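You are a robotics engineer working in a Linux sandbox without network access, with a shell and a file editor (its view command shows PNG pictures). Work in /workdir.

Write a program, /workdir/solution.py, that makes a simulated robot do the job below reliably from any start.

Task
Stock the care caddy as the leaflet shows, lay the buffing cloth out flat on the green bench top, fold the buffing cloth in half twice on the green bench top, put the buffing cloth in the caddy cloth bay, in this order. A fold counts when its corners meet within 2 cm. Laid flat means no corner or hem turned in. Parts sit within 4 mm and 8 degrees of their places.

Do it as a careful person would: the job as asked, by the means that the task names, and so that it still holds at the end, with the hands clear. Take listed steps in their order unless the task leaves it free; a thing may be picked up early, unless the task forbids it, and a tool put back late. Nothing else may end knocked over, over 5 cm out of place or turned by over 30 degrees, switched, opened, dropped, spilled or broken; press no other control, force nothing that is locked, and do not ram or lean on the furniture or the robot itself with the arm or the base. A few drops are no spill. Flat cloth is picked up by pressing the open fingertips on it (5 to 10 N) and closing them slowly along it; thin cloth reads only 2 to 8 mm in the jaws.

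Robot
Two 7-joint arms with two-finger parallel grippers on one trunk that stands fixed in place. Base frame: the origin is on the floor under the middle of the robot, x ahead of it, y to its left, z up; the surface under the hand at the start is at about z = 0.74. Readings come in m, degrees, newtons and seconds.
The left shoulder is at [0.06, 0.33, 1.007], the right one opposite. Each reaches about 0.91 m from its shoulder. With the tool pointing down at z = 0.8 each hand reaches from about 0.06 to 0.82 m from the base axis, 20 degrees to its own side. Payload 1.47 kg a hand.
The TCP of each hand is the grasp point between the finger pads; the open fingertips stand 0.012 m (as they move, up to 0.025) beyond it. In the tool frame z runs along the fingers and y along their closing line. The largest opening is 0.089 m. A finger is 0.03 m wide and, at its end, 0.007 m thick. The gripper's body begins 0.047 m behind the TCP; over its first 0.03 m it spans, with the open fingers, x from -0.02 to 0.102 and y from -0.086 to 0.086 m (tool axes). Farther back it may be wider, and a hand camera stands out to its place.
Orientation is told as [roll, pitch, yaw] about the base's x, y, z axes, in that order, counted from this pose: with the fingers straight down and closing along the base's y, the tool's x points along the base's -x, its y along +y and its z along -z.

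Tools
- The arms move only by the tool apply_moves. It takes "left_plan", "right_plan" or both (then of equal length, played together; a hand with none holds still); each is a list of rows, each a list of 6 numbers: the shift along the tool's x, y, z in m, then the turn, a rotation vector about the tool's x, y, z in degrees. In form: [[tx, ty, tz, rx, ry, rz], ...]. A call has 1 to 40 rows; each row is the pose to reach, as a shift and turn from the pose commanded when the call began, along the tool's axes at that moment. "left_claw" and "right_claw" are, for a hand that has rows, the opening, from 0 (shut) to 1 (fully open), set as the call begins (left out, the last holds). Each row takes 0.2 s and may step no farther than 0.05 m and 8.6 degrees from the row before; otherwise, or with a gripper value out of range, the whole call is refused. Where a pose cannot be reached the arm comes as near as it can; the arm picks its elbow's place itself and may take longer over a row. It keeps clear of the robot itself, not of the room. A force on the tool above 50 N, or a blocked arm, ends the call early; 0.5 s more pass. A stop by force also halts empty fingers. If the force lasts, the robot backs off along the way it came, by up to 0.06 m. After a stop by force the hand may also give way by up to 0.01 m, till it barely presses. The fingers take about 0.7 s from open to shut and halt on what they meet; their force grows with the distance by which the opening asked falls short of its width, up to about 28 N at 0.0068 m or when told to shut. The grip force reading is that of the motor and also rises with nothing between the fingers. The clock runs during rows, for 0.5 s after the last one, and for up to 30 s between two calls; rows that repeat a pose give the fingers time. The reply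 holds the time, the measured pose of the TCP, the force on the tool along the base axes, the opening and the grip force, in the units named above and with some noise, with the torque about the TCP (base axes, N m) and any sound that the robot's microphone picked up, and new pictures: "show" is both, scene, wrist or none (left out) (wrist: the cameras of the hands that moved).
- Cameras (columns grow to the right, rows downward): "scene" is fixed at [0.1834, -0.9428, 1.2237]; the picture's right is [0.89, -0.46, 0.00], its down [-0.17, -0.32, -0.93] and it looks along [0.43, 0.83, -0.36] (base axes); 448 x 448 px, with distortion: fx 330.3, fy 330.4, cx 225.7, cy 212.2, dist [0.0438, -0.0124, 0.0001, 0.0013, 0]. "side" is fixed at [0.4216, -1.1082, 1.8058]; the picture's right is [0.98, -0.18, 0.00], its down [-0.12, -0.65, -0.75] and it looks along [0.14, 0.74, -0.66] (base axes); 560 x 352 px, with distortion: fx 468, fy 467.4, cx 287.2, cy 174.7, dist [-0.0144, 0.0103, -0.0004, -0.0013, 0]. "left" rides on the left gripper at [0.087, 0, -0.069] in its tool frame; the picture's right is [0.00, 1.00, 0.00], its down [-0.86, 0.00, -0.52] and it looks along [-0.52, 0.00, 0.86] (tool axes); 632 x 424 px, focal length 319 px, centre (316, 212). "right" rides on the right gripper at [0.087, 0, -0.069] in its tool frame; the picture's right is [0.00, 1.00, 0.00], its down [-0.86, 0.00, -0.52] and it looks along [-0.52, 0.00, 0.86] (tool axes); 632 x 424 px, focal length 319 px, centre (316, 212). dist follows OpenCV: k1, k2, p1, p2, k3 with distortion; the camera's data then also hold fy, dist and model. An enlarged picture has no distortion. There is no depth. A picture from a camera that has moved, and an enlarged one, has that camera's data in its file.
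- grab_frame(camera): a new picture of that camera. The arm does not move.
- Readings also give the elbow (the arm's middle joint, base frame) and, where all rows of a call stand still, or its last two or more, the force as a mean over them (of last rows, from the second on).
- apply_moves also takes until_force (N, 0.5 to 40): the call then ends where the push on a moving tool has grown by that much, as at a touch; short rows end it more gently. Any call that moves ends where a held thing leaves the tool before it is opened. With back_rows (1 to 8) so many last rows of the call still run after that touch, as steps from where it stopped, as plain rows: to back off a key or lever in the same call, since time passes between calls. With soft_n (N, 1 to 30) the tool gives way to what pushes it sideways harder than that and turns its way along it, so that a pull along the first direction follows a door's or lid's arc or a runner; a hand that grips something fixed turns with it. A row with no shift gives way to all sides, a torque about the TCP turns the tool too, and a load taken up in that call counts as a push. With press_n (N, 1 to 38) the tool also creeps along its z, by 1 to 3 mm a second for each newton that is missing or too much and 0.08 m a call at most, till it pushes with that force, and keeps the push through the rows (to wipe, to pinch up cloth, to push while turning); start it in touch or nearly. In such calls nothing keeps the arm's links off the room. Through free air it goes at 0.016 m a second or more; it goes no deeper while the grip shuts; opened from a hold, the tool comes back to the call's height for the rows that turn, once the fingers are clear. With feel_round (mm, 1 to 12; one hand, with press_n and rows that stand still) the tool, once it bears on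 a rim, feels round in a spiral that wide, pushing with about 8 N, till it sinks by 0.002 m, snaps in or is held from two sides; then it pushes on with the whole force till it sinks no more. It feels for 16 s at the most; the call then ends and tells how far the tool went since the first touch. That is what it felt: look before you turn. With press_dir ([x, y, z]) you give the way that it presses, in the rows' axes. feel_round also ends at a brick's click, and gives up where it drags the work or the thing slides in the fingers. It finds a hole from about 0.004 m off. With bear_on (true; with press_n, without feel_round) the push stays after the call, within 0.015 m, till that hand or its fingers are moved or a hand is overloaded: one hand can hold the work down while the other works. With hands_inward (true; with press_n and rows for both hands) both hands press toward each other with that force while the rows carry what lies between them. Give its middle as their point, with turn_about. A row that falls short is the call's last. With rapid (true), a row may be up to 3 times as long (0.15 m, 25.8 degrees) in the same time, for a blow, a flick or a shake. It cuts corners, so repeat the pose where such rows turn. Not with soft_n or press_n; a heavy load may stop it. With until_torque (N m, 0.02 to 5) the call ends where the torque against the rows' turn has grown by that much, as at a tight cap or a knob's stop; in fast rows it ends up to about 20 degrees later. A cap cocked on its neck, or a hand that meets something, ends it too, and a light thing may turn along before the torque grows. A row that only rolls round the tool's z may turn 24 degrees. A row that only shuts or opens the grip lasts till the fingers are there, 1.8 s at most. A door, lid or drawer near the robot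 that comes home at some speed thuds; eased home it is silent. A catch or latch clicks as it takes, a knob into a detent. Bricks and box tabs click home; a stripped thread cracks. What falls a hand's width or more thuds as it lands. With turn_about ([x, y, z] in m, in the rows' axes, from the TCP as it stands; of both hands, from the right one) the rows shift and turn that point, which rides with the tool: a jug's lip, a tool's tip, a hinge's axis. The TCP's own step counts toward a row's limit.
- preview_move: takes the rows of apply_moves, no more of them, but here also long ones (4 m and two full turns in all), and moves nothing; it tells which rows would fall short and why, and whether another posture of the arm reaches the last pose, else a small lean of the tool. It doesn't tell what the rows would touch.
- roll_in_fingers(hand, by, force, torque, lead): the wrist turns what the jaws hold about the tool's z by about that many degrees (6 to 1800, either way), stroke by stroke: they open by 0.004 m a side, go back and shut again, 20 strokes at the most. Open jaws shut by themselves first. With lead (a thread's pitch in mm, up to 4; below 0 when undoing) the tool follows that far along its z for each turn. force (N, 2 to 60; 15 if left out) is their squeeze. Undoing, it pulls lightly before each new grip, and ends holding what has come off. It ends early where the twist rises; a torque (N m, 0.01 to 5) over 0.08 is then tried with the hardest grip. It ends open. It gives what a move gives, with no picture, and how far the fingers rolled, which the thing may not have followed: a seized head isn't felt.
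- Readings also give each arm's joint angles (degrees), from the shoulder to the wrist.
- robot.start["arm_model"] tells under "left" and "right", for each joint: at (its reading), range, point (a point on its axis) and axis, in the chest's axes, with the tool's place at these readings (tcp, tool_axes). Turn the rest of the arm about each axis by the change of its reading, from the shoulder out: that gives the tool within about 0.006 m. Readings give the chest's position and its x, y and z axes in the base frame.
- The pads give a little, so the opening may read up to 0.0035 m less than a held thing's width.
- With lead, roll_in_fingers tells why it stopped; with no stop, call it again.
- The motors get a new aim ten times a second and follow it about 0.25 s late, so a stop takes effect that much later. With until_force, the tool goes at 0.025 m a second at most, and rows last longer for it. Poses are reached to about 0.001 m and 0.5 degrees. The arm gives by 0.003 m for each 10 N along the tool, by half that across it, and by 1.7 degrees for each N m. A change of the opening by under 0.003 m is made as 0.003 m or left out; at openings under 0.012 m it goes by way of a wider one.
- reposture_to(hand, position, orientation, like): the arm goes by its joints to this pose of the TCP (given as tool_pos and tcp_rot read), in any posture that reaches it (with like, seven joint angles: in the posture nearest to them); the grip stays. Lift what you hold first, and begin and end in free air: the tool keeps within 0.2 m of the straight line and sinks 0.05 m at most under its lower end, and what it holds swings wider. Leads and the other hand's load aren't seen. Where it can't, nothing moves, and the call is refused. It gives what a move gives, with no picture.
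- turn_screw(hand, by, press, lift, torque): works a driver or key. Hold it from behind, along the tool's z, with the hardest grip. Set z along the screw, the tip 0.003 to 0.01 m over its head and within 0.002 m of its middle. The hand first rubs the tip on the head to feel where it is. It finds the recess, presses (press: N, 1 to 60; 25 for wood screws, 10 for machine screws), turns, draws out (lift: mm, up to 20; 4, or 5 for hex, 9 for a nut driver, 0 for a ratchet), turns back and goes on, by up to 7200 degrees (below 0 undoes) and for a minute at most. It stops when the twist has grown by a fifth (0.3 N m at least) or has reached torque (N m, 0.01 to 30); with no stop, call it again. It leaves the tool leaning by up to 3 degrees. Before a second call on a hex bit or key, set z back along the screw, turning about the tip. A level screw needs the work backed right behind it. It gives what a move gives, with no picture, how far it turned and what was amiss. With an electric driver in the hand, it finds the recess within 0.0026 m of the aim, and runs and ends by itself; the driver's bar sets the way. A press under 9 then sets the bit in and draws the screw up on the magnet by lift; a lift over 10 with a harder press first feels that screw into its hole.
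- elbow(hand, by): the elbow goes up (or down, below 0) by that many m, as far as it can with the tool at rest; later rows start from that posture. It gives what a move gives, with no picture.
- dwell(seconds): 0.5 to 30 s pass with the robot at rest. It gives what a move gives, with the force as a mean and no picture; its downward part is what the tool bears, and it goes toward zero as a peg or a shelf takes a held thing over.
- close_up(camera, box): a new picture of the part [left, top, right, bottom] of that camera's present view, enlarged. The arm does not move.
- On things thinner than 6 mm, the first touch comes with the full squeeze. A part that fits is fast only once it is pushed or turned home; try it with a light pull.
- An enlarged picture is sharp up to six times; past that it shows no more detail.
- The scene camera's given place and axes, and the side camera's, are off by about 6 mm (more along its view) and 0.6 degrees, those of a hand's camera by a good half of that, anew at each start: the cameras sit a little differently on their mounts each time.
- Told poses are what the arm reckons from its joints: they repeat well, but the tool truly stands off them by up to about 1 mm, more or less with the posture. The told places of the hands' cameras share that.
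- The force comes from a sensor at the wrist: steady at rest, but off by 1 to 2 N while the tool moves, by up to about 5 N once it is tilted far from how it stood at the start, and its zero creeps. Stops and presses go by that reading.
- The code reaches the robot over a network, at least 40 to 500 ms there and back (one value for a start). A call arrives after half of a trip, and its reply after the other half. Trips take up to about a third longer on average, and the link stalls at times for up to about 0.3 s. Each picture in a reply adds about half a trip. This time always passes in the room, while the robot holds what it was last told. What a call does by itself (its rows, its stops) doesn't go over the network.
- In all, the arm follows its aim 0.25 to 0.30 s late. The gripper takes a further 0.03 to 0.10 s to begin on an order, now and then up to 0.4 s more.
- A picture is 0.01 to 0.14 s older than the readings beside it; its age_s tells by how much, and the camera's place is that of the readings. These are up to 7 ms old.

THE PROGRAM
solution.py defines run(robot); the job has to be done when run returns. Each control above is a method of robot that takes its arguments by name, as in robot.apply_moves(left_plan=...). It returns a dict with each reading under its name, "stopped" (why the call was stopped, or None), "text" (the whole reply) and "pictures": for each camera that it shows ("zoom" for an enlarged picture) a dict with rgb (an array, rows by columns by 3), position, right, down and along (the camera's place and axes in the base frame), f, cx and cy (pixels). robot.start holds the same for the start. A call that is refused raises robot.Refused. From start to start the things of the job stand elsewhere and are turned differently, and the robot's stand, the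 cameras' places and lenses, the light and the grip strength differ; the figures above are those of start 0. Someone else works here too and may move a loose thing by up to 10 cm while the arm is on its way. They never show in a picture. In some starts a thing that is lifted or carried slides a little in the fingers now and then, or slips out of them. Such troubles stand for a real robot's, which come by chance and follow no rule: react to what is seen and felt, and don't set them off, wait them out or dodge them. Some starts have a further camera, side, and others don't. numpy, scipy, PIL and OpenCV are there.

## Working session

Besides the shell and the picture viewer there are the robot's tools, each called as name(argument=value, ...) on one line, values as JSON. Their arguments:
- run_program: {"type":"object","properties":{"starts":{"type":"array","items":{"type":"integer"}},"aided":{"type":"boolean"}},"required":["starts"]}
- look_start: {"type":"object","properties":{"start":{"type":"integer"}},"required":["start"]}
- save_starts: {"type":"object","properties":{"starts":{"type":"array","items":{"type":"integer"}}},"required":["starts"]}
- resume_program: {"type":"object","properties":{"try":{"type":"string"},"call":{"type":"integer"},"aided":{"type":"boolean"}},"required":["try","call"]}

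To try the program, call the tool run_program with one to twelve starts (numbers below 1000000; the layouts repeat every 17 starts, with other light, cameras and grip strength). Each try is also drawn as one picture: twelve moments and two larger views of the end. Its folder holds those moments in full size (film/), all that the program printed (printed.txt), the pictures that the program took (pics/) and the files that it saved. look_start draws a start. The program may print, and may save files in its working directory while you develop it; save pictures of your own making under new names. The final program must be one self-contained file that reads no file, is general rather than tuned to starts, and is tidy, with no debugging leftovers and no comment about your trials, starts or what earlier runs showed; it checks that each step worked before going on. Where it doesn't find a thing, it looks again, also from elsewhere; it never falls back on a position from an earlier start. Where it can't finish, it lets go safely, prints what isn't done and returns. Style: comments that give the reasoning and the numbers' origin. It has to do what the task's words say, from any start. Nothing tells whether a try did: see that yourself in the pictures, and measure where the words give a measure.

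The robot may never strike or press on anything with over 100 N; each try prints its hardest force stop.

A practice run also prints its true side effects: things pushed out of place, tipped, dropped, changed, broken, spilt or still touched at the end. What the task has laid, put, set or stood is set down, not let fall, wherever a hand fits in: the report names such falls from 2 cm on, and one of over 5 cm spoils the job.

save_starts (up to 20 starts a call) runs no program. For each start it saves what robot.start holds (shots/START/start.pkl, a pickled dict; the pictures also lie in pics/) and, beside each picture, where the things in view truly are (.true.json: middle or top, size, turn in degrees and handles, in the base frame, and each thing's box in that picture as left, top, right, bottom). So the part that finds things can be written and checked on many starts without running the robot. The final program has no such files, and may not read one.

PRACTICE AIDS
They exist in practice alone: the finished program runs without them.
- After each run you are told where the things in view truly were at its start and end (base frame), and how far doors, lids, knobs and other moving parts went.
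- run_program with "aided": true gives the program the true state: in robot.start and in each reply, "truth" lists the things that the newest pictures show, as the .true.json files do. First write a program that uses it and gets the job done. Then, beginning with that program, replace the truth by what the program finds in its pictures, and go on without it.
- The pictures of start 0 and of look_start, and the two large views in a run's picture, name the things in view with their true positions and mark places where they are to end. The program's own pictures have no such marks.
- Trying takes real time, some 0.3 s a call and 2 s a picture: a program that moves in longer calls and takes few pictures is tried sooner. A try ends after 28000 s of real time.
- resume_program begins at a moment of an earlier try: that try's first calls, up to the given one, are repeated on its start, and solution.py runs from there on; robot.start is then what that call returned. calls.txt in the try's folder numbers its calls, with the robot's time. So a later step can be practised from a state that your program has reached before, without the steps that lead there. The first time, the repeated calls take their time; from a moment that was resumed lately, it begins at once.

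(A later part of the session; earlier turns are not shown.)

```bash
cd /workdir; cat dev/g_cloth.py
```

```text
# ---------------------------------------------------------------------------
# Handling the cloth
# ---------------------------------------------------------------------------
def fingertips(point, rot):
    """The hand's pose with its nearly shut fingertips at that point. When it leans,
    the tips (0.03 by 0.024 m) come lowest with one corner, so that goes there."""
    low = -np.sign(rot[2, 0]) * rot[:, 0]
    corner = at(min(0.011, 0.065 * abs(low[2])) * low, 0.014 * low[2] - 0.012 * abs(rot[2, 1]))
    return point - tip_length(0.01) * rot[:, 2] - corner, rot


def part_of(paths, first, last):
    return {hand: path[first:last] for hand, path in paths.items()}


class Fingers:
    """Plans and makes the hands' moves with the cloth. A path is a list of poses: above the
    place where the fingers take hold, on that place, and then on to where they let go."""

    BITE = 0.045        # the fingers are set down this far apart: a much shorter span will not buckle
    PRESS = 7.0         # N, of the 5 to 10 that the task gives
    LIGHT = 2.5         # N: too little to drag the lower of two layers along
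    BESIDE = 0.008      # a finger that is to miss the cloth is set down this far from its edge
    PLEAT = 0.0018      # the jaws read more than this on a pleat,
    SINGLE = 0.0037     # and no more than this on a pleat of one layer
    LAYER = 0.0014      # the height of a layer under a fingertip
    BENT = np.radians(36)       # an elbow that is bent less leaves the arm no reach in reserve

    def __init__(self, bench):
        self.bench, self.rig = bench, bench.rig
        self.front = bench.caddy.pose[0] - 0.25 if bench.front is None else bench.front
        self.holding = []       # the hands that have the cloth

    def fingertip(self, hand):
        pos, rot = self.rig.pose(hand)
        return pos + tip_length(0.01) * rot[:, 2]

    def held(self, hands=None):
        return all(self.rig.opening(hand) > self.PLEAT for hand in hands or self.holding)

    # -- planning -----------------------------------------------------------------------
    def clear(self, pose, opening):
        hand, (pos, rot) = hand_points(opening, 0.02), pose
        # `fingertips` has reckoned with the length of the shut fingers.
        pos = pos + (tip_length(0.01) - tip_length(opening)) * rot[:, 2]
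        return (self.bench.clearance(hand, [(pos + 0.004 * UP, rot)]) > 0.002
                and all(block.distance(pos + hand @ rot.T).min() > 0.012 for block in self.rig.obstacles))

    def reach(self, hand, point, yaw, opening, partner, least):
        """The pose with the fingertips at the point, leant as little as its reach and the room allow; or None. To press
        on the cloth both fingertips have to be level, so there it leans only about the closing line. With the
        other hand close by at the heading `partner`, the wrist leans away from it, by `least` degrees at least."""
        rig, outward = self.rig, at(point - self.rig.chain[hand].shoulder, 0)
        toward = bearing(outward) + 180 * (np.linalg.norm(outward) < 0.45) if partner is None else partner
        if point[2] < self.bench.caddy.height(point) + 0.003:
            toward = yaw + 180 * (abs(wrap(toward - yaw)) > 90)
        for lean in range(least, 41, 10):
            pose = fingertips(point, attitude(yaw, lean, toward))
            q = rig.chain[hand].posture(*pose, rig.SWIVELS[hand][0])
            if q is not None and rig.slack({hand: q}, [hand]) > 0.04 and q[3] > self.BENT and self.clear(pose, opening):
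                return pose
        return None

    def route(self, hand, points, yaw, turned=0.0, openings=(BITE, 0.02), partner=None, least=0, turning=(1, 3)):
        """The path on which a hand comes down on the first point and goes through the others, turning by so many degrees
        between the two poses that `turning` numbers; or None. The openings are those at the first point and at the last."""
        poses = []
        aside = (0, -0.07 * (hand == "right" and "left" in self.holding), 0)     # from under the left forearm
        for i, point in enumerate([at(points[0], HOVER - 0.04) + aside] + points):
            by = np.interp(i, turning, (0, turned))
            opening = openings[0] if i < 2 else openings[1] if i == len(points) else 0.01
            poses.append(self.reach(hand, point, yaw + by, opening, None if partner is None else partner + by, least))
            if poses[-1] is None or points[0][0] < self.front + 0.005:
                return None
        return poses

    def routes(self, hand, points, closing, *args, **options):
        """The paths for fingers that close along that heading, with the camera on either side; the more upright first."""
        yaws = sorted((closing + 90, closing - 90), key=lambda yaw: abs(wrap(yaw - 205)))
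        routes = filter(None, (self.route(hand, points, yaw, *args, **options) for yaw in yaws))
        return sorted(routes, key=lambda poses: round(poses[1][1][2, 2], 1))

    def plan(self, routes):
        """Of each hand's routes, the first that go together, and the joint angles to begin them with."""
        for order in sorted(itertools.product(*(range(len(r)) for r in routes.values())), key=sum):
            paths = {hand: routes[hand][i] for hand, i in zip(routes, order)}
            joints = self.rig.rehearse(paths)
            if joints is not None:
                return paths, joints
        return None

    def plan_for_one(self, points, *args, **options):
        """A plan for the hand that stays more upright on its way through the points; or None."""
        options = [(round(path[1][1][2, 2] + path[-1][1][2, 2], 2), hand, path) for hand in HANDS[::-1]
                   for path in self.routes(hand, points, *args, **options)]
        for _, hand, path in sorted(options, key=lambda o: o[0]):
            self.bench.park(OTHER[hand])
            plan = self.plan({hand: [path]})
            if plan is not None:
                return plan
        return None

    # -- taking hold ----------------------------------------------------------------------
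    def press_on(self, paths, joints, bite=BITE, press=PRESS):
        """Set the open fingertips on the cloth, at the paths' second poses."""
        bench, rig = self.bench, self.rig
        hands = [hand for hand in HANDS[::-1] if hand in paths]

        def bring(order):
            for hand in order:
                for raised in (0, 0.15, 0):
                    bench.travel(hand, (paths[hand][0][0] + raised * UP, paths[hand][0][1]), grip=bite)
                    if rig.swing_elbow(hand, joints[hand]) and not raised:
                        break

        try:
            bring(hands)
        except Failed:      # the hand that came first is in the other's way
            bench.park("right")
            bring(hands[::-1])
        short = tip_length(0.01) - tip_length(bite)
        for height, options in ((0.02, {"step": 0.03}), (0.003, {"step": 0.005, "until_force": 4})):
            rig.play({hand: [(paths[hand][1][0] + (height - short) * UP, paths[hand][1][1])] for hand in hands}, **options)
        self.holding = self.holding + hands
        rig.grip(hands, bite, rows=4, press_n=press)

    def pinch(self, paths, joints, press, thickest=1.0):
        """Pinch up the cloth from above. False, with the cloth smoothed down again and the hands
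        clear, if a hand has nothing, or only the bare hem, which would slip out; or too much."""
        rig, hands = self.rig, list(paths)
        self.press_on(paths, joints, press=press)
        rig.grip(hands, 0.0, rows=5, press_n=press)
        self.debug("shut", hands)
        empty = [hand for hand in hands if not self.held([hand])]
        if empty and press == self.LIGHT:
            for opening in (self.BITE, 0.0):
                rig.grip(empty, opening, rows=5, press_n=self.PRESS)
            self.debug("shut", hands)
        if self.held(hands) and max(map(rig.opening, hands)) <= thickest:
            return True
        rig.grip(hands, self.BITE, rows=4, press_n=3)
        self.lift_off(hands)
        return False

    def slide(self, stays, openings, press, rotation=None):
        """Go from the first of these openings through the others, pressing on the cloth. Of each hand, the
        finger on the side `stays` remains where it is. `rotation` gives the hand's axes at each opening."""
        rig = self.rig
        for before, opening in zip(openings, openings[1:]):
            paths = {}
            for hand, stay in stays.items():
                pos, rot = rig.pose(hand)
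                side, after = np.sign(rot[:, 1] @ stay) / 2, rot if rotation is None else rotation(hand, opening)
                finger = pos + rot @ (0, side * before, tip_length(before))
                paths[hand] = [(finger - after @ (0, side * opening, tip_length(opening)), after)]
            rig.play(paths, step=0.011, grip=opening, hold=1, anyway=True, press_n=press)

    def scoop_point(self, edge, inward, taken):
        return at(edge + (taken - self.BESIDE) / 2 * inward, BENCH)

    def scoop(self, plan, inwards, taken, layers):
        """Pinch up all the layers at an edge; from above, a pinch gets the top one alone. One finger holds them down, and
        the other, set on the bench beside the edge, pushes them up into a pleat. False, with the hands clear, if that fails."""
        rig, bite, (paths, joints), hands = self.rig, taken + self.BESIDE, plan, list(inwards)
        press, thinnest, thickest = {1: (5, self.PLEAT, 0.008), 2: (7, 0.0045, 0.0125), 4: (7, 0.008, 0.02)}[layers]

        def tipped(hand, opening):
            """So that the outer finger stays on the bench, lower than the inner one by the layers' height."""
            drop = self.variant(f"drop{layers}", layers * self.LAYER)
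            angle = min(drop / (opening + 0.007), 0.12, 0.06 * layers ** 2 - 0.03)
            return turn(np.cross(inwards[hand], UP), angle) @ paths[hand][1][1]

        down = {hand: [path[0], (path[1][0] + tip_length(bite) * (path[1][1] - tipped(hand, bite))[:, 2], tipped(hand, bite))]
                for hand, path in paths.items()}
        self.press_on(down, joints, bite, press)
        self.slide(inwards, np.linspace(bite, 0, int(bite / 0.01) + 2), press, tipped)
        rig.grip(hands, 0, rows=4, press_n=press)
        self.debug("scoop", hands)
        # The hem may butt on the outer finger and prop the jaws open. Met aslant, it folds.
        for hand, twist in itertools.product(hands, (20, -20)):
            if rig.opening(hand) > thickest:
                rig.grip(hand, 0.02, rows=3, press_n=2)
                rot = turn(UP, np.radians(twist)) @ tipped(hand, 0.02)
                rig.go(hand, self.fingertip(hand) - tip_length(0.01) * rot[:, 2], rot, anyway=True)
                rig.grip(hand, 0, rows=5, press_n=press)
                self.debug("scoop", [hand])
        if all(thinnest < rig.opening(hand) <= thickest for hand in hands):
            return True
        # The bite is undone as it was made, which spreads the pleat out again.
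        self.slide(inwards, np.linspace(0.012, bite + 0.01, 4), 3, tipped)
        self.lift_off()
        return False

    # -- carrying and letting go ----------------------------------------------------------
    def carry(self, paths, step=0.02):
        """Move the hands that hold the cloth. Where it slips from one, they go on all the same:
        every path ends with the cloth on the bench, well back from the edge."""
        for _ in range(3):
            if not self.rig.prepare(paths):
                raise Failed("the arms have no clear way with the cloth")
            stopped = self.rig.play(paths, step=step)["stopped"]
            self.debug("carried", list(paths))
            if not stopped:
                return
            if self.held():
                break
            paths = part_of(paths, -2, None)
        raise Failed("an arm was stopped with the cloth")

    def unroll(self, paths, pat=False):
        """Open a little, and go on to the paths' last poses: the finger that trails pushes the pleat over."""
        self.debug("laid", self.holding)
        self.rig.grip(self.holding, 0.02, rows=2)
        self.rig.insist(part_of(paths, -1, None), step=0.01)
        if pat:
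            self.rig.grip(self.holding, 0.02, rows=6, press_n=self.PRESS)
        self.lift_off()

    def lift_off(self, hands=None):
        rig, hands = self.rig, hands or self.holding
        self.holding = [hand for hand in self.holding if hand not in hands]
        paths = {}
        for hand in hands:
            # A wrist at full stretch cannot rise; leaning the fingers outward brings it nearer.
            pos, rot = rig.pose(hand)
            lean = np.clip(np.radians(55) - rig.joints()[hand][3], 0, 0.2)
            paths[hand] = [(pos + 0.05 * UP, turn(unit(np.cross(pos - rig.chain[hand].shoulder, UP)), lean) @ rot)]
        rig.insist(paths, step=0.02)

    def set_down(self):
        """Lower what the hands still hold onto the bench, and let it go."""
        rig = self.rig
        for hand in self.holding:
            pos, rot = rig.pose(hand)
            path = {hand: [fingertips(at((max(pos[0], self.front + 0.1), pos[1]), self.bench.caddy.height(pos) + 0.02), rot)]}
            if path[hand][0][0][2] < pos[2] and rig.prepare(path):
                rig.play(path, step=0.02, until_force=8)
        if self.holding:
            rig.grip(self.holding, self.BITE, rows=2)
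            self.lift_off()


class Cloth(Fingers):
    """Lays the cloth flat, folds it and puts it away, with a look at it between any two moves.

    A pinch leaves a pleat in the jaws. So a hem is always carried over the rest of the cloth, which then trails
    behind the hands, and they go on when they have opened: the pleat unrolls forward, and no hem stays turned in."""

    HANGING = SIDE - Fingers.BITE               # from a pinch at a hem, so much hangs; the rest is in the jaws
    DRAWN = SIDE * np.sqrt(2) - Fingers.BITE    # and so much from a pinch at a corner

    def __init__(self, bench):
        super().__init__(bench)
        # The cloth's place is on the green top between the caddy and the wall, with room for a finger
        # all round. `near` is the x of its near hem, where the elbows still bend well, and `right` the y of its right one.
        self.near = max(self.front + 0.04, 0.29)
        self.right = 0.05 + max(bench.caddy.point((s * Caddy.HALF[0], Caddy.HALF[1]), 0)[1] for s in (1, -1))
        self.middle = np.array([self.near + SIDE / 2, self.right + SIDE / 2, BENCH])
        self.spot = self.middle + (0.06, 0.03, 0)      # where to look for it first
        self.spent = []         # since it was last moved: points by which it could not be taken,
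        self.wiped = []         # and where it was wiped, with its area before that
        self.tail = None        # where one of its own corners is known to lie
        self.trails = 0         # how often the left hand has trailed it without letting go
< truncated lines 266-454 >
... the x at which it begins to
        come down, and the x at which the fingertips land. As far apart as what hangs, they land it taut."""
        courses = [(self.near + back, self.near + back + travel) for back, travel in ((0, 0.25), (0, 0.22), (0.02, 0.2), (0.03, 0.16))]
        if way[0] < 0:
            return [(end + 0.06, start + 0.06) for start, end in courses]
        # Drawn up over the bench's edge, 0.02 m in front of the green top, the trailing hem is combed straight.
        return [(self.front - 0.05, self.near + 0.25)] * (self.front > 0.27 and self.variant("comb", 1)) + courses

    def lay_points(self, pinches, start, end):
        """Where the fingertips go that pinch at these points. Side by side they lift
        the cloth till it hangs free, and trail it on that course into its place."""
        left, right = pinches
        way, lap = np.sign(end - start), 0.06 * (start < self.front)
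        stages = [(max(start, self.near), self.HANGING + 0.028)]
        stages += [(start, self.HANGING + 0.028), (start, self.HANGING - 0.05)] if lap else [(start + 0.005 * way, self.HANGING + 0.01)]
        stages += [(end, max(self.HANGING - abs(end - start), 0) + 0.035), (end, 0.016), (end + 0.075 * way, 0.009)]
        stages = [np.array([x, self.right + 0.015, BENCH + z]) for x, z in stages]
        span = np.linalg.norm(right - left) * heading(90)
        shift = stages[0] + span / 2 - (left + right) / 2
        return {hand: [point, at(point + 0.25 * shift, BENCH + 0.12)] + [stage + side * span for stage in stages]
                for hand, point, side in zip(HANDS, pinches, (1, 0))}

    def lay_plan(self, outline, tips, askew, course):
        """A plan for laying the cloth by these tips, or None. Pleats that run along the line between the hands let
        it hang as a plain sheet; the more they are `askew` to it, the more they turn its sides in."""
        line = bearing(tips[1].point - tips[0].point)
        # An own corner tells how its hem runs.
        twists = [(tip.merit > 0.3) * np.clip(wrap(bearing(tip.inward) - line - 45, 90), -30, 30) for tip in tips]
        closings = [line + np.copysign(90 - askew, wrap(bearing(tip.inward) - line, 180)) + twist for tip, twist in zip(tips, twists)]
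        pinches = [outline.bite(tip.point, closing, self.BITE) for tip, closing in zip(tips, closings)]
        if any(point is None for point in pinches):
            return None
        points = self.lay_points([at(point, BENCH) for point in pinches], *course)
        close = np.linalg.norm(pinches[1] - pinches[0]) < 0.215 and askew == 0      # upright, the wrists need that much
        routes = {}
        for hand, closing, twist, partner in zip(HANDS[::-1], closings[::-1], twists[::-1], (line + 180, line)):
            lean = {"partner": partner + twist, "least": 10} if close else {}
            routes[hand] = self.routes(hand, points[hand], closing, wrap(-90 - line) - twist, **lean)
            if not routes[hand]:
                return None
        return self.plan(routes)

    def lay_out(self, outline):
        """Take a hem in both hands, draw it taut, and lay the cloth down. False if no hem shows or none is in reach."""
        for a, b in self.pairs(outline)[:5]:
            way = heading(180 * (cross2(b.point - a.point, outline.centre - a.point) < 0))
            for askew, course in itertools.product((0, 45), self.courses(way)):
                plan = self.lay_plan(outline, (a, b), askew, course)
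                if plan is not None:
                    self.debug("chose", [], a.point, b.point, (a.merit, b.merit), (askew / 1e3, way[0] / 1e3, abs(course[1] - course[0])))
                    self.spent += [a.point, b.point]
                    # Where it lies double, a light pinch may get the top layer alone, and the rest falls open.
                    if self.pinch(*plan, self.LIGHT if outline.area < 0.6 * SIDE ** 2 else self.PRESS):
                        self.stretch_and_lay(plan[0])
                    return True
        return False

    def stretch_and_lay(self, paths):
        """Lift the cloth; the left hand draws it taut, as far as the wall lets it; then both lay it down."""
        rig, (pos, rot) = self.rig, paths["left"][3]
        self.moved(self.middle)
        self.lays.append(unit(at(paths["right"][-1][0] - paths["right"][3][0], 0)))

        def widened(by):
            return {"left": [(p + (0, by, 0), r) for p, r in paths["left"][3:]], "right": paths["right"][3:]}

        def possible(paths):
            return all(self.clear(pose, 0.02) for pose in paths["left"][-3:]) and rig.rehearse(paths, choices=3)

        self.carry(part_of(paths, 2, 4), step=0.03)
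        most = min(1.3 * SIDE - (pos[1] - paths["right"][3][0][1]), 0.2)
        most = next((by for by in np.arange(most, 0, -0.02) if possible(widened(by))), 0.0)
        if most and self.held() and rig.prepare({"left": widened(most)["left"][:1]}):
            rig.go("left", pos + (0, most, 0), rot, step=0.005, until_force=2.0)
        self.debug("stretched", HANDS)
        # Eased by 4 mm, the hem lands straight but not under strain.
        paths = widened(max(rig.pose("left")[0][1] - pos[1] - 0.004, 0))
        rig.prepare(paths)
        self.carry(part_of(paths, 0, -2), step=0.03)
        self.carry(part_of(paths, -2, -1))
        self.unroll(paths)

    def wipe(self, outline):
        """Wipe out what hems show turned in, two at once if both hands get there. One finger holds the cloth
        down; the other goes outward as the hand opens, meets the hem and pushes it over. That draws ridges
        out too. False if nothing shows but where it was wiped in vain, or if it was twice in a row."""
        vain = [places for places, area in self.wiped if outline.area < area + 0.015 * SIDE ** 2]
        flaps = [(point, way) for point, way in outline.flaps()
                 if len(vain) < 2 and all(np.linalg.norm(point - place) > 0.05 for place in sum(vain, []))]
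        options = [dict(zip(HANDS, pair)) for pair in itertools.permutations(flaps[:4], 2) if pair[0][0][1] > pair[1][0][1] + 0.17]
        options += [{hand: flap} for flap in flaps for hand in HANDS[::-1]]
        openings = (0.013, 0.033, 0.052, 0.068, 0.08, FULL_OPENING)
        for aside, strokes in itertools.product((0, 35, -35), options):
            routes = {hand: self.routes(hand, [at(point + by * heading(way + aside), BENCH) for by in (0, 0.038)], way + aside,
                                        openings=(openings[0], openings[-1])) for hand, (point, way) in strokes.items()}
            if "right" not in strokes and routes["left"]:
                self.bench.park("right")
            plan = self.plan(routes)
            if plan is not None:
                self.debug("wipe", [], *[(*point[:2], (way + aside) / 1e3) for point, way in strokes.values()])
                self.wiped.append(([point for point, _ in strokes.values()], outline.area))
                stays = {hand: -heading(way + aside) for hand, (_, way) in strokes.items()}
                # Tipped a little, the finger that holds bears more than the one that wipes.
                paths = {hand: [(pos, turn(np.cross(UP, stays[hand]), np.radians(0.7)) @ rot) for pos, rot in path]
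                         for hand, path in plan[0].items()}
                self.press_on(paths, plan[1], bite=openings[0], press=5)
                self.slide(stays, openings, press=5)
                self.lift_off()
                return True
        return False

    # -- folding and putting away -------------------------------------------------------
    def fold_points(self, hem, goal, taken, layers):
        """Where the fingertips go that take so much at a point of an edge, and lay that point on the goal."""
        way, height = unit(goal - hem), 0.010 + 0.004 * layers
        start, end = at(hem + taken * way, BENCH), at(goal - taken * way, BENCH)
        # An arc of this height keeps the half that is turned over just slack, so that the other half lies still.
        arc = [start + part * (end - start) + 0.357 * np.linalg.norm(end - start) * UP for part in (0.35, 0.65)]
        return [self.scoop_point(hem, way, taken), *arc, end + height * UP, end + (taken + 0.008) * way + (height - 0.002) * UP]

    def fold(self, plan, ways, taken, outline):
        if self.scoop(plan, ways, taken, 2 ** self.folds):
            way = unit(sum(ways.values()))
            self.moved(outline.centre + SIDE / 4 * way)
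            self.folds, self.spines = self.folds + 1, self.spines[:self.folds] + [-way]
            self.rig.prepare(part_of(plan[0], 2, None))
            self.carry(part_of(plan[0], 2, -1))
            self.unroll(plan[0], pat=True)

    def fold_first(self, outline):
        """Both hands take a hem by its corners and lay it on the opposite one; the near hem, if they can."""
        corners, taken = outline.quadrangle()[0], 0.028
        for i in np.argsort(outline.middles()[:, 0]):
            ends = corners[np.array([(i, i - 1, i + 1), (i - 1, i, i - 2)]) % 4]
            routes, ways = {}, {}
            for hand, (corner, other, goal) in zip(HANDS, sorted(ends, key=lambda end: -end[0] @ heading(75))):
                # The fingers stand 2 mm within the side, and end 1.5 mm farther in: a taut hem would not lie down.
                points = self.fold_points(corner + 0.017 * unit(other - corner), goal + 0.0185 * unit(other - corner), taken, 1)
                ways[hand] = unit(goal - corner)
                routes[hand] = self.routes(hand, points, bearing(ways[hand]), openings=(taken + self.BESIDE, 0.02))
            plan = self.plan(routes)
            if plan is not None:
                self.debug("fold", [], (bearing(ways["left"]) / 1e3,))
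                self.fold(plan, ways, taken, outline)
                return True
        return False

    def fold_again(self, outline):
        """One hand takes an end of the strip and lays it on the other end: the right on the left, so that the
        fold faces the caddy. It takes hold nearer to the loose corners than to the first fold, which is stiffer."""
        middles, taken = outline.middles() - self.variant("along", 0.022) * self.spines[0], self.variant("taken2", 0.04)
        ends = sorted(max(middles[0::2], middles[1::2], key=lambda e: np.linalg.norm(e[0] - e[1])), key=lambda p: p[1])
        for hem, goal in (ends, ends[::-1]):
            way = unit(goal - hem)
            # The bend round two layers takes up some of the length.
            points = self.fold_points(hem, goal + self.variant("over", 0.008) * way, taken, 2)
            plan = self.plan_for_one(points, bearing(way), openings=(taken + self.BESIDE, 0.02))
            if plan is not None:
                self.debug("again", [], hem, (len(plan[0].get("left", ())) / 1e3,))
                self.fold(plan, dict.fromkeys(plan[0], way), taken, outline)
                return True
        return False

    def put_away(self, outline):
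        """Lift the folded cloth by a deep bite at a fold, the last one if it can be, which wraps all the layers. Hanging,
        they fan out. So their hems are drawn over the caddy's rim, which combs them together, and trailed into the bay.
        It comes in from the front, where the opening hand stays clear of the bottles."""
        self.bench.check_caddy()
        caddy, corners, middles = self.bench.caddy, outline.quadrangle()[0], outline.middles()
        bay, way = caddy.point(Caddy.BAY, Caddy.BAY_FLOOR), heading(np.degrees(caddy.pose[2]))
        taken = self.variant("taken3", 0.055)
        rim, end, hanging = at(bay - Caddy.BAY_HALF * way, Caddy.TOP), bay + (SIDE / 4 - taken) * way, SIDE / 2 - taken
        comb = rim + (hanging - self.variant("lap", 0.015)) * UP
        # At the end of its reach, the hand cannot open with both fingertips down.
        for spine, (spread, raised) in itertools.product(self.spines[::-1], ((taken, 0), (0.025, 0.006))):
            i = np.argmax(middles @ spine)
            edge, out = at(middles[i], BENCH), unit(np.cross(corners[i] - corners[i - 1], UP))
            points = [self.scoop_point(edge, -out, taken), edge - (taken + 0.02) * out + 0.06 * UP,
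                      edge - (taken + 0.06) * out + (hanging + 0.045) * UP, comb - 0.05 * way, comb + 0.04 * way,
                      rim + (hanging + 0.003) * (0.8 * way + 0.6 * UP), end - 0.015 * way + 0.045 * UP, end + spread / 2 * way + raised * UP]
            # It turns when the cloth hangs free.
            plan = self.plan_for_one(points, bearing(out), wrap(bearing(way) - bearing(out)), (taken + self.BESIDE, spread), turning=(3, 4))
            if plan is not None:
                (hand, path), = plan[0].items()
                self.debug("away", [], edge, (len(plan[0].get("left", ())) / 1e3, bearing(out) / 1e3))
                if self.scoop(plan, {hand: -out}, taken, 4):
                    self.moved(bay)
                    self.carry({hand: path[2:-1] + [(path[-1][0] - spread / 2 * way + 0.012 * UP, path[-1][1])]})
                    self.debug("laid", self.holding)
                    self.rig.grip(hand, 0, rows=4, press_n=3)
                    self.slide({hand: -way}, np.linspace(0.005, spread, 4), 3)
                    self.lift_off()
                return True
        return False

    def in_bay(self, outline):
        caddy = self.bench.caddy
        local = (np.c_[outline.points, np.zeros(len(outline.points))] - caddy.point(Caddy.BAY, 0)) @ turn(UP, caddy.pose[2])
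        return np.abs(local).max() < Caddy.BAY_HALF + 0.002

    # -- the whole of it ----------------------------------------------------------------
    def advance(self, outline):
        """Make the move that this look calls for. True if none is left."""
        folds = self.folds or 0
        if self.holding:
            self.take_second(outline)
            return False
        if self.neat(outline, folds):
            if folds == 2 and self.in_bay(outline):
                return True
            self.folds = folds
            moved = (self.fold_first, self.fold_again, self.put_away)[folds](outline)
        else:
            moved = outline.area > 0.72 * SIDE ** 2 / 2 ** folds and not self.in_bay(outline) and self.wipe(outline)
        if not moved:       # a fold that came out untidy, or lies out of reach, is opened and laid flat again
            self.folds = None
            if not self.lay_out(outline):
                self.draw_out(outline)
        return False

    def stow(self):
        for _ in range(self.variant("rounds", 60)):
            try:
                outline = self.look()
                self.debug("sides", [], outline)
                if self.advance(outline):
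                    return
            except (Failed, self.rig.robot.Refused) as trouble:
                print(f"With the cloth: {trouble}.")
                self.set_down()
        self.set_down()
        raise Failed("the cloth is not folded and in its bay")
```

```bash
cd /workdir; sed -n 264,456p dev/g_cloth.py
```

```text
        self.tail = None        # where one of its own corners is known to lie
        self.trails = 0         # how often the left hand has trailed it without letting go
        self.lays = []          # the ways along which it has been laid since it was last in a heap
        self.folds = None       # how often it has been folded since it lay flat; None if it is in disorder
        self.spines = []        # the ways that its folds face

    def moved(self, spot):
        self.spot, self.spent, self.wiped, self.tail = spot, [], [], None

    # -- seeing -------------------------------------------------------------------
    def viewpoint(self, spot):
        """A pose of the right hand whose camera has the spot half a metre below it and
        4 degrees above its axis, which is the middle of what the fingers leave free."""
        options = itertools.product((0, 0.08, 0.16, 0.24), (20, 30, 40, 10), (0.52, 0.45), (180, 205))
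        for aside, lean, height, yaw in sorted(options, key=lambda o: np.hypot(o[0], 0.008 * (o[1] - 24)) - o[2]):
            rot = attitude(yaw, lean, yaw + 180)
            eye = at(spot, BENCH + height) + height * np.tan(np.radians(lean - 27)) * heading(yaw) - (0, aside, 0)
            pose = eye - rot @ CAMERA_AT, rot
            joints = self.rig.rehearse({"right": [pose]}, choices=1)
            if joints is not None and joints["right"][3] > self.BENT:
                return pose
        raise Failed("the right hand cannot get its camera over the cloth")

    def outline(self, view, z):
        rig, (pos, rot) = self.rig, self.rig.pose("left")
        arm = [pos + box_points(box, 0.05) @ rot.T for box in hand_boxes(rig.opening("left"))]
        arm += [centre + radius * np.vstack([np.eye(3), -np.eye(3)]) * 1.3
                for centre, radius in zip(*rig.chain["left"].spheres(rig.joints()["left"])) if radius]
        mask = view.without(arm, base=self.bench.mask(view))
        pixels = Outline.paint(view, mask, view.without([self.bench.caddy.corners()], base=np.ones_like(mask)) == 0)
        return None if pixels is None else Outline(view, pixels, mask, z)

    def look(self):
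        """The cloth's outline, from above and enlarged."""
        bench, rig = self.bench, self.rig
        if not self.holding:
            bench.park("left")
        for spot in (self.spot, self.middle, self.middle + (0.1, 0.15, 0), self.middle + (0, -0.25, 0)):
            for last in (False, False, True):
                z = bench.caddy.height(spot) + (0.002, 0.004, 0.008)[self.folds or 0]      # the height of its edges
                bench.travel("right", self.viewpoint(spot), grip=FULL_OPENING, hold=1)
                view = hand_view(rig, "right")
                outline = self.outline(view, z)
                if outline is None:
                    break
                if outline.whole or last or self.holding or np.linalg.norm((outline.middle - spot)[:2]) < 0.02:
                    self.spot = outline.middle
                    rows, columns = np.nonzero(outline.pixels)
                    box = np.clip([columns.min() - 14, rows.min() - 14, columns.max() + 14, rows.max() + 14],
                                  0, view.rgb.shape[1::-1] * 2)
                    view = hand_view(rig, "right", rig.call("close_up", camera="right", box=box.tolist()))
                    return self.outline(view, z) or outline
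                spot = outline.middle
        raise Failed("the cloth is not to be seen")

    def neat(self, outline, folds):
        """Whether this is the outline of the cloth lying flat (0), or in half once or twice. A hem
        turned in makes a side short. Corners 0.02 m apart make a side of the fold 0.01 m long."""
        corners, stray = outline.quadrangle()
        sides = np.linalg.norm(corners - np.roll(corners, 1, 0), axis=1)
        sizes = SIDE * np.array([(1, 1, 1, 1), (1, 0.5, 1, 0.5), (0.5, 0.5, 0.5, 0.5)][folds])
        off = min(np.abs(sides - np.roll(sizes, shift)).max() for shift in (0, 1))
        skew = abs(np.linalg.norm(corners[0] - corners[2]) - np.linalg.norm(corners[1] - corners[3]))
        return outline.whole and stray < (0.011, 0.016, 0.016)[folds] and off < (0.01, 0.014, 0.014)[folds] and skew < 0.02

    # -- finding two corners of a hem -----------------------------------------------------
    def trail_points(self):
        """Where the cloth's tail comes down, and where the fingertips end that trail it across its place."""
        tail = np.array([max(self.near + 0.08, 0.42), self.right - 0.035, BENCH])
        return tail, tail + (self.DRAWN - 0.015) * heading(83)

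    def draw_out(self, outline):
        """One hand lifts the cloth by what looks most like a corner, and trails it across the bench.
        The left one keeps its hold then; the right one only brings it within the other's reach."""
        def rating(tip):
            known = self.tail is not None and np.linalg.norm((tip.point - self.tail)[:2]) < 0.025
            tries = sum(np.linalg.norm(tip.point - point) < 0.02 for point in self.spent)
            return tip.merit + 2 * known + 2 * np.linalg.norm(tip.point - outline.centre) - 1.5 * tries

        places = [(tip.point, bearing(tip.inward)) for tip in sorted(outline.tips(), key=rating, reverse=True)]
        tail, head = self.trail_points()
        for hand, (start, end) in zip(HANDS, ((tail, head), (self.middle + (0, 0.1, 0), tail + (0.05, 0.05, 0)))):
            self.bench.park(OTHER[hand])
            for (place, inward), askew in itertools.product(places[:5] + [(outline.centre, 0)], (0, 45, -45, 90)):
                point = outline.bite(place, inward + askew, self.BITE)
                if point is None:
                    continue
                point[2] = self.bench.caddy.height(point)
                points = [point, at(point, BENCH + 0.2), at(start, BENCH + self.DRAWN + 0.02), at(end, BENCH + 0.016)]
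                routes = [self.route(hand, points, inward + askew + side, wrap(170 - inward - askew - side)) for side in (90, -90)]
                plan = self.plan({hand: sorted(filter(None, routes), key=lambda path: round(path[1][1][2, 2], 1))})
                if plan is None:
                    continue
                self.debug("trail", [], place, (askew / 1e3,))
                self.spent.append(place)
                if self.pinch(*plan, self.LIGHT):
                    self.moved((start + end) / 2)
                    self.trails, self.lays = 1, []
                    self.carry(part_of(plan[0], 2, None), step=0.04)
                    self.debug("trailed", [hand])
                    if hand == "right":
                        self.set_down()
                return
        raise Failed("no hand can get at the cloth")

    def take_second(self, outline):
        """The left hand holds the cloth, drawn out behind it. If that is by a corner, the next two corners lie
        somewhere at its sides: the right hand takes one that shows. If not, its tail is a corner."""
        held = self.fingertip("left")
        reaches = np.linalg.norm(outline.points - held[:2], axis=1)
        tail, length = at(outline.points[np.argmax(reaches)], BENCH), reaches.max()
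        self.debug("drawn", ["left"], (length,), *[(tip.merit, np.linalg.norm(tip.point - held)) for tip in outline.tips() if tip.merit > 0.1])
        cornered = self.held() and length > self.DRAWN - 0.045 and self.rig.opening("left") < self.SINGLE + 0.001
        for tip in sorted(outline.tips(), key=lambda tip: -tip.merit) if cornered else ():
            if tip.merit > 0.25 and 0.19 < np.linalg.norm((tip.point - held)[:2]) < 0.29:
                plan = self.join_plan(outline, tip, tail)
                if plan is not None:
                    self.debug("join", [], tip.point, (tip.merit,))
                    (paths, joints), self.trails = plan, self.trails + 0.5
                    self.carry({"left": paths["left"][1:2]})
                    self.rig.swing_elbow("left", joints["left"])
                    if self.pinch({"right": paths["right"]}, joints, self.LIGHT, self.SINGLE):
                        return self.stretch_and_lay(paths)
                    break
        if not (cornered and self.trails < 5 and self.trail_again()):
            self.set_down()
            self.tail = tail

    def trail_again(self):
        """With the wrist turned another way, the cloth falls on another side. False if the arm can't."""
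        (tail, head), (pos, rot) = self.trail_points(), self.rig.pose("left")
        points = [at(self.fingertip("left"), BENCH + 0.016), at((tail + head) / 2, BENCH + 0.25), at(tail, BENCH + self.DRAWN + 0.02), at(head, BENCH + 0.016)]
        yaw, self.trails = bearing(-rot[:, 0]), int(self.trails) + 1
        self.bench.park("right")
        for goal in np.roll((260, 80, 215, 125), 2 - self.trails):
            path = self.route("left", points, yaw, goal - yaw % 360, openings=(0.01, 0.02))
            if path is not None and self.rig.prepare({"left": path[2:]}):
                self.moved((tail + head) / 2)
                self.carry({"left": path[2:]}, step=0.04)
                self.debug("trailed", ["left"])
                return True
        return False

    def join_plan(self, outline, tip, tail):
        """A plan for the right hand to take that tip too, and for both to lay the cloth; or None. The
        left one turns so that the end of its pleat on that tip's side of the cloth faces the right one."""
        held, rot = at(self.fingertip("left"), BENCH + 0.012), self.rig.pose("left")[1]
        line, yaw = bearing(tip.point - held), bearing(-rot[:, 0])
        side = np.sign(cross2(tail - held, tip.point - held) * cross2(tail - held, heading(yaw))) or 1
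        twist = np.clip(wrap(bearing(tip.inward) - line - 45, 90), -30, 30)
        for askew, least in itertools.product((0, 45), (0, 10)):
            closing = line + np.copysign(90 - askew, wrap(bearing(tip.inward) - line, 180)) + twist
            pinch, lean = outline.bite(tip.point, closing, self.BITE), {"partner": line + 180 + twist, "least": least} if least else {}
            if pinch is None or not self.plan({"left": [[self.rig.pose("left")] * 2], "right": self.routes("right", [at(pinch, BENCH)], closing, **lean)}):
                continue
            for course in self.courses(heading(0))[:3]:
                points = self.lay_points((held, at(pinch, BENCH)), *course)
                right = self.routes("right", points["right"], closing, wrap(-90 - line) - twist, **lean)
                left = (self.route("left", points["left"], yaw, 180 + way - yaw % 360, (0.01, 0.02)) for way in (90 * side, -90 * side))
                plan = right and self.plan({"left": [path[1:2] + path[1:] for path in left if path], "right": right})
                if plan:
                    return plan
        return None

    # -- laying it out flat -----------------------------------------------------------
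    def pairs(self, outline):
        """Pairs of tips that may be the ends of a hem, one for the left hand and one for the right; the likeliest first."""
        rated, mostly_open = [], outline.area > 0.6 * SIDE ** 2
        # A hem that was pinched stays curled, and may tuck itself under as it trails. Laid the other way, it comes
        # out again. So the hem that was held is taken once more before the other one has its turn.
        again = self.lays and (len(self.lays) < 2 or self.lays[-1] @ self.lays[-2] > 0)
        for a, b in itertools.permutations(outline.tips(), 2):
            way, length = unit(b.point - a.point), np.linalg.norm(b.point - a.point)
            if way[1] > 0.15 or length < 0.16:
                continue
            angles = np.degrees(np.arccos(np.clip([a.inward @ way, -b.inward @ way], -1, 1)))
            angles *= np.sign(cross2(way, np.array([a.inward, b.inward]))) * np.sign(cross2(way, outline.centre - a.point))
            across = cross2(way, outline.points - a.point[:2])
            beyond = min(across.max(), -across.min())       # a hem has all of the cloth on one side
            hem = np.exp(-(max(abs(length - 0.28) - 0.02, 0) / 0.03) ** 2 - (((angles - 45) / 40) ** 2).sum() - (beyond / 0.05) ** 2)
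            merits = (0.1 + a.merit) * (0.1 + b.merit)
            if outline.area > 0.88 * SIDE ** 2 and self.lays:
                last_held = unit(at(a.point + b.point, 0) / 2 - at(outline.centre, 0)) @ self.lays[-1]
                merits = 1 + 0.9 * last_held * (1 if again else -1)
            tries = sum(np.linalg.norm(tip.point - point) < 0.03 for tip in (a, b) for point in self.spent)
            if hem > 0.01 if mostly_open else hem > 0.15 and max(a.merit, b.merit) > 0.5 and tries < 2:
                rated.append((merits * hem * 0.6 ** tries * (1 - 0.3 * way[1]), a, b))
        return [pair for _, *pair in sorted(rated, key=lambda r: -r[0])]

    def courses(self, way):
        """Courses on which to lay the cloth along that way, the best first: the x at which it begins to
        come down, and the x at which the fingertips land. As far apart as what hangs, they land it taut."""
        courses = [(self.near + back, self.near + back + travel) for back, travel in ((0, 0.25), (0, 0.22), (0.02, 0.2), (0.03, 0.16))]
```

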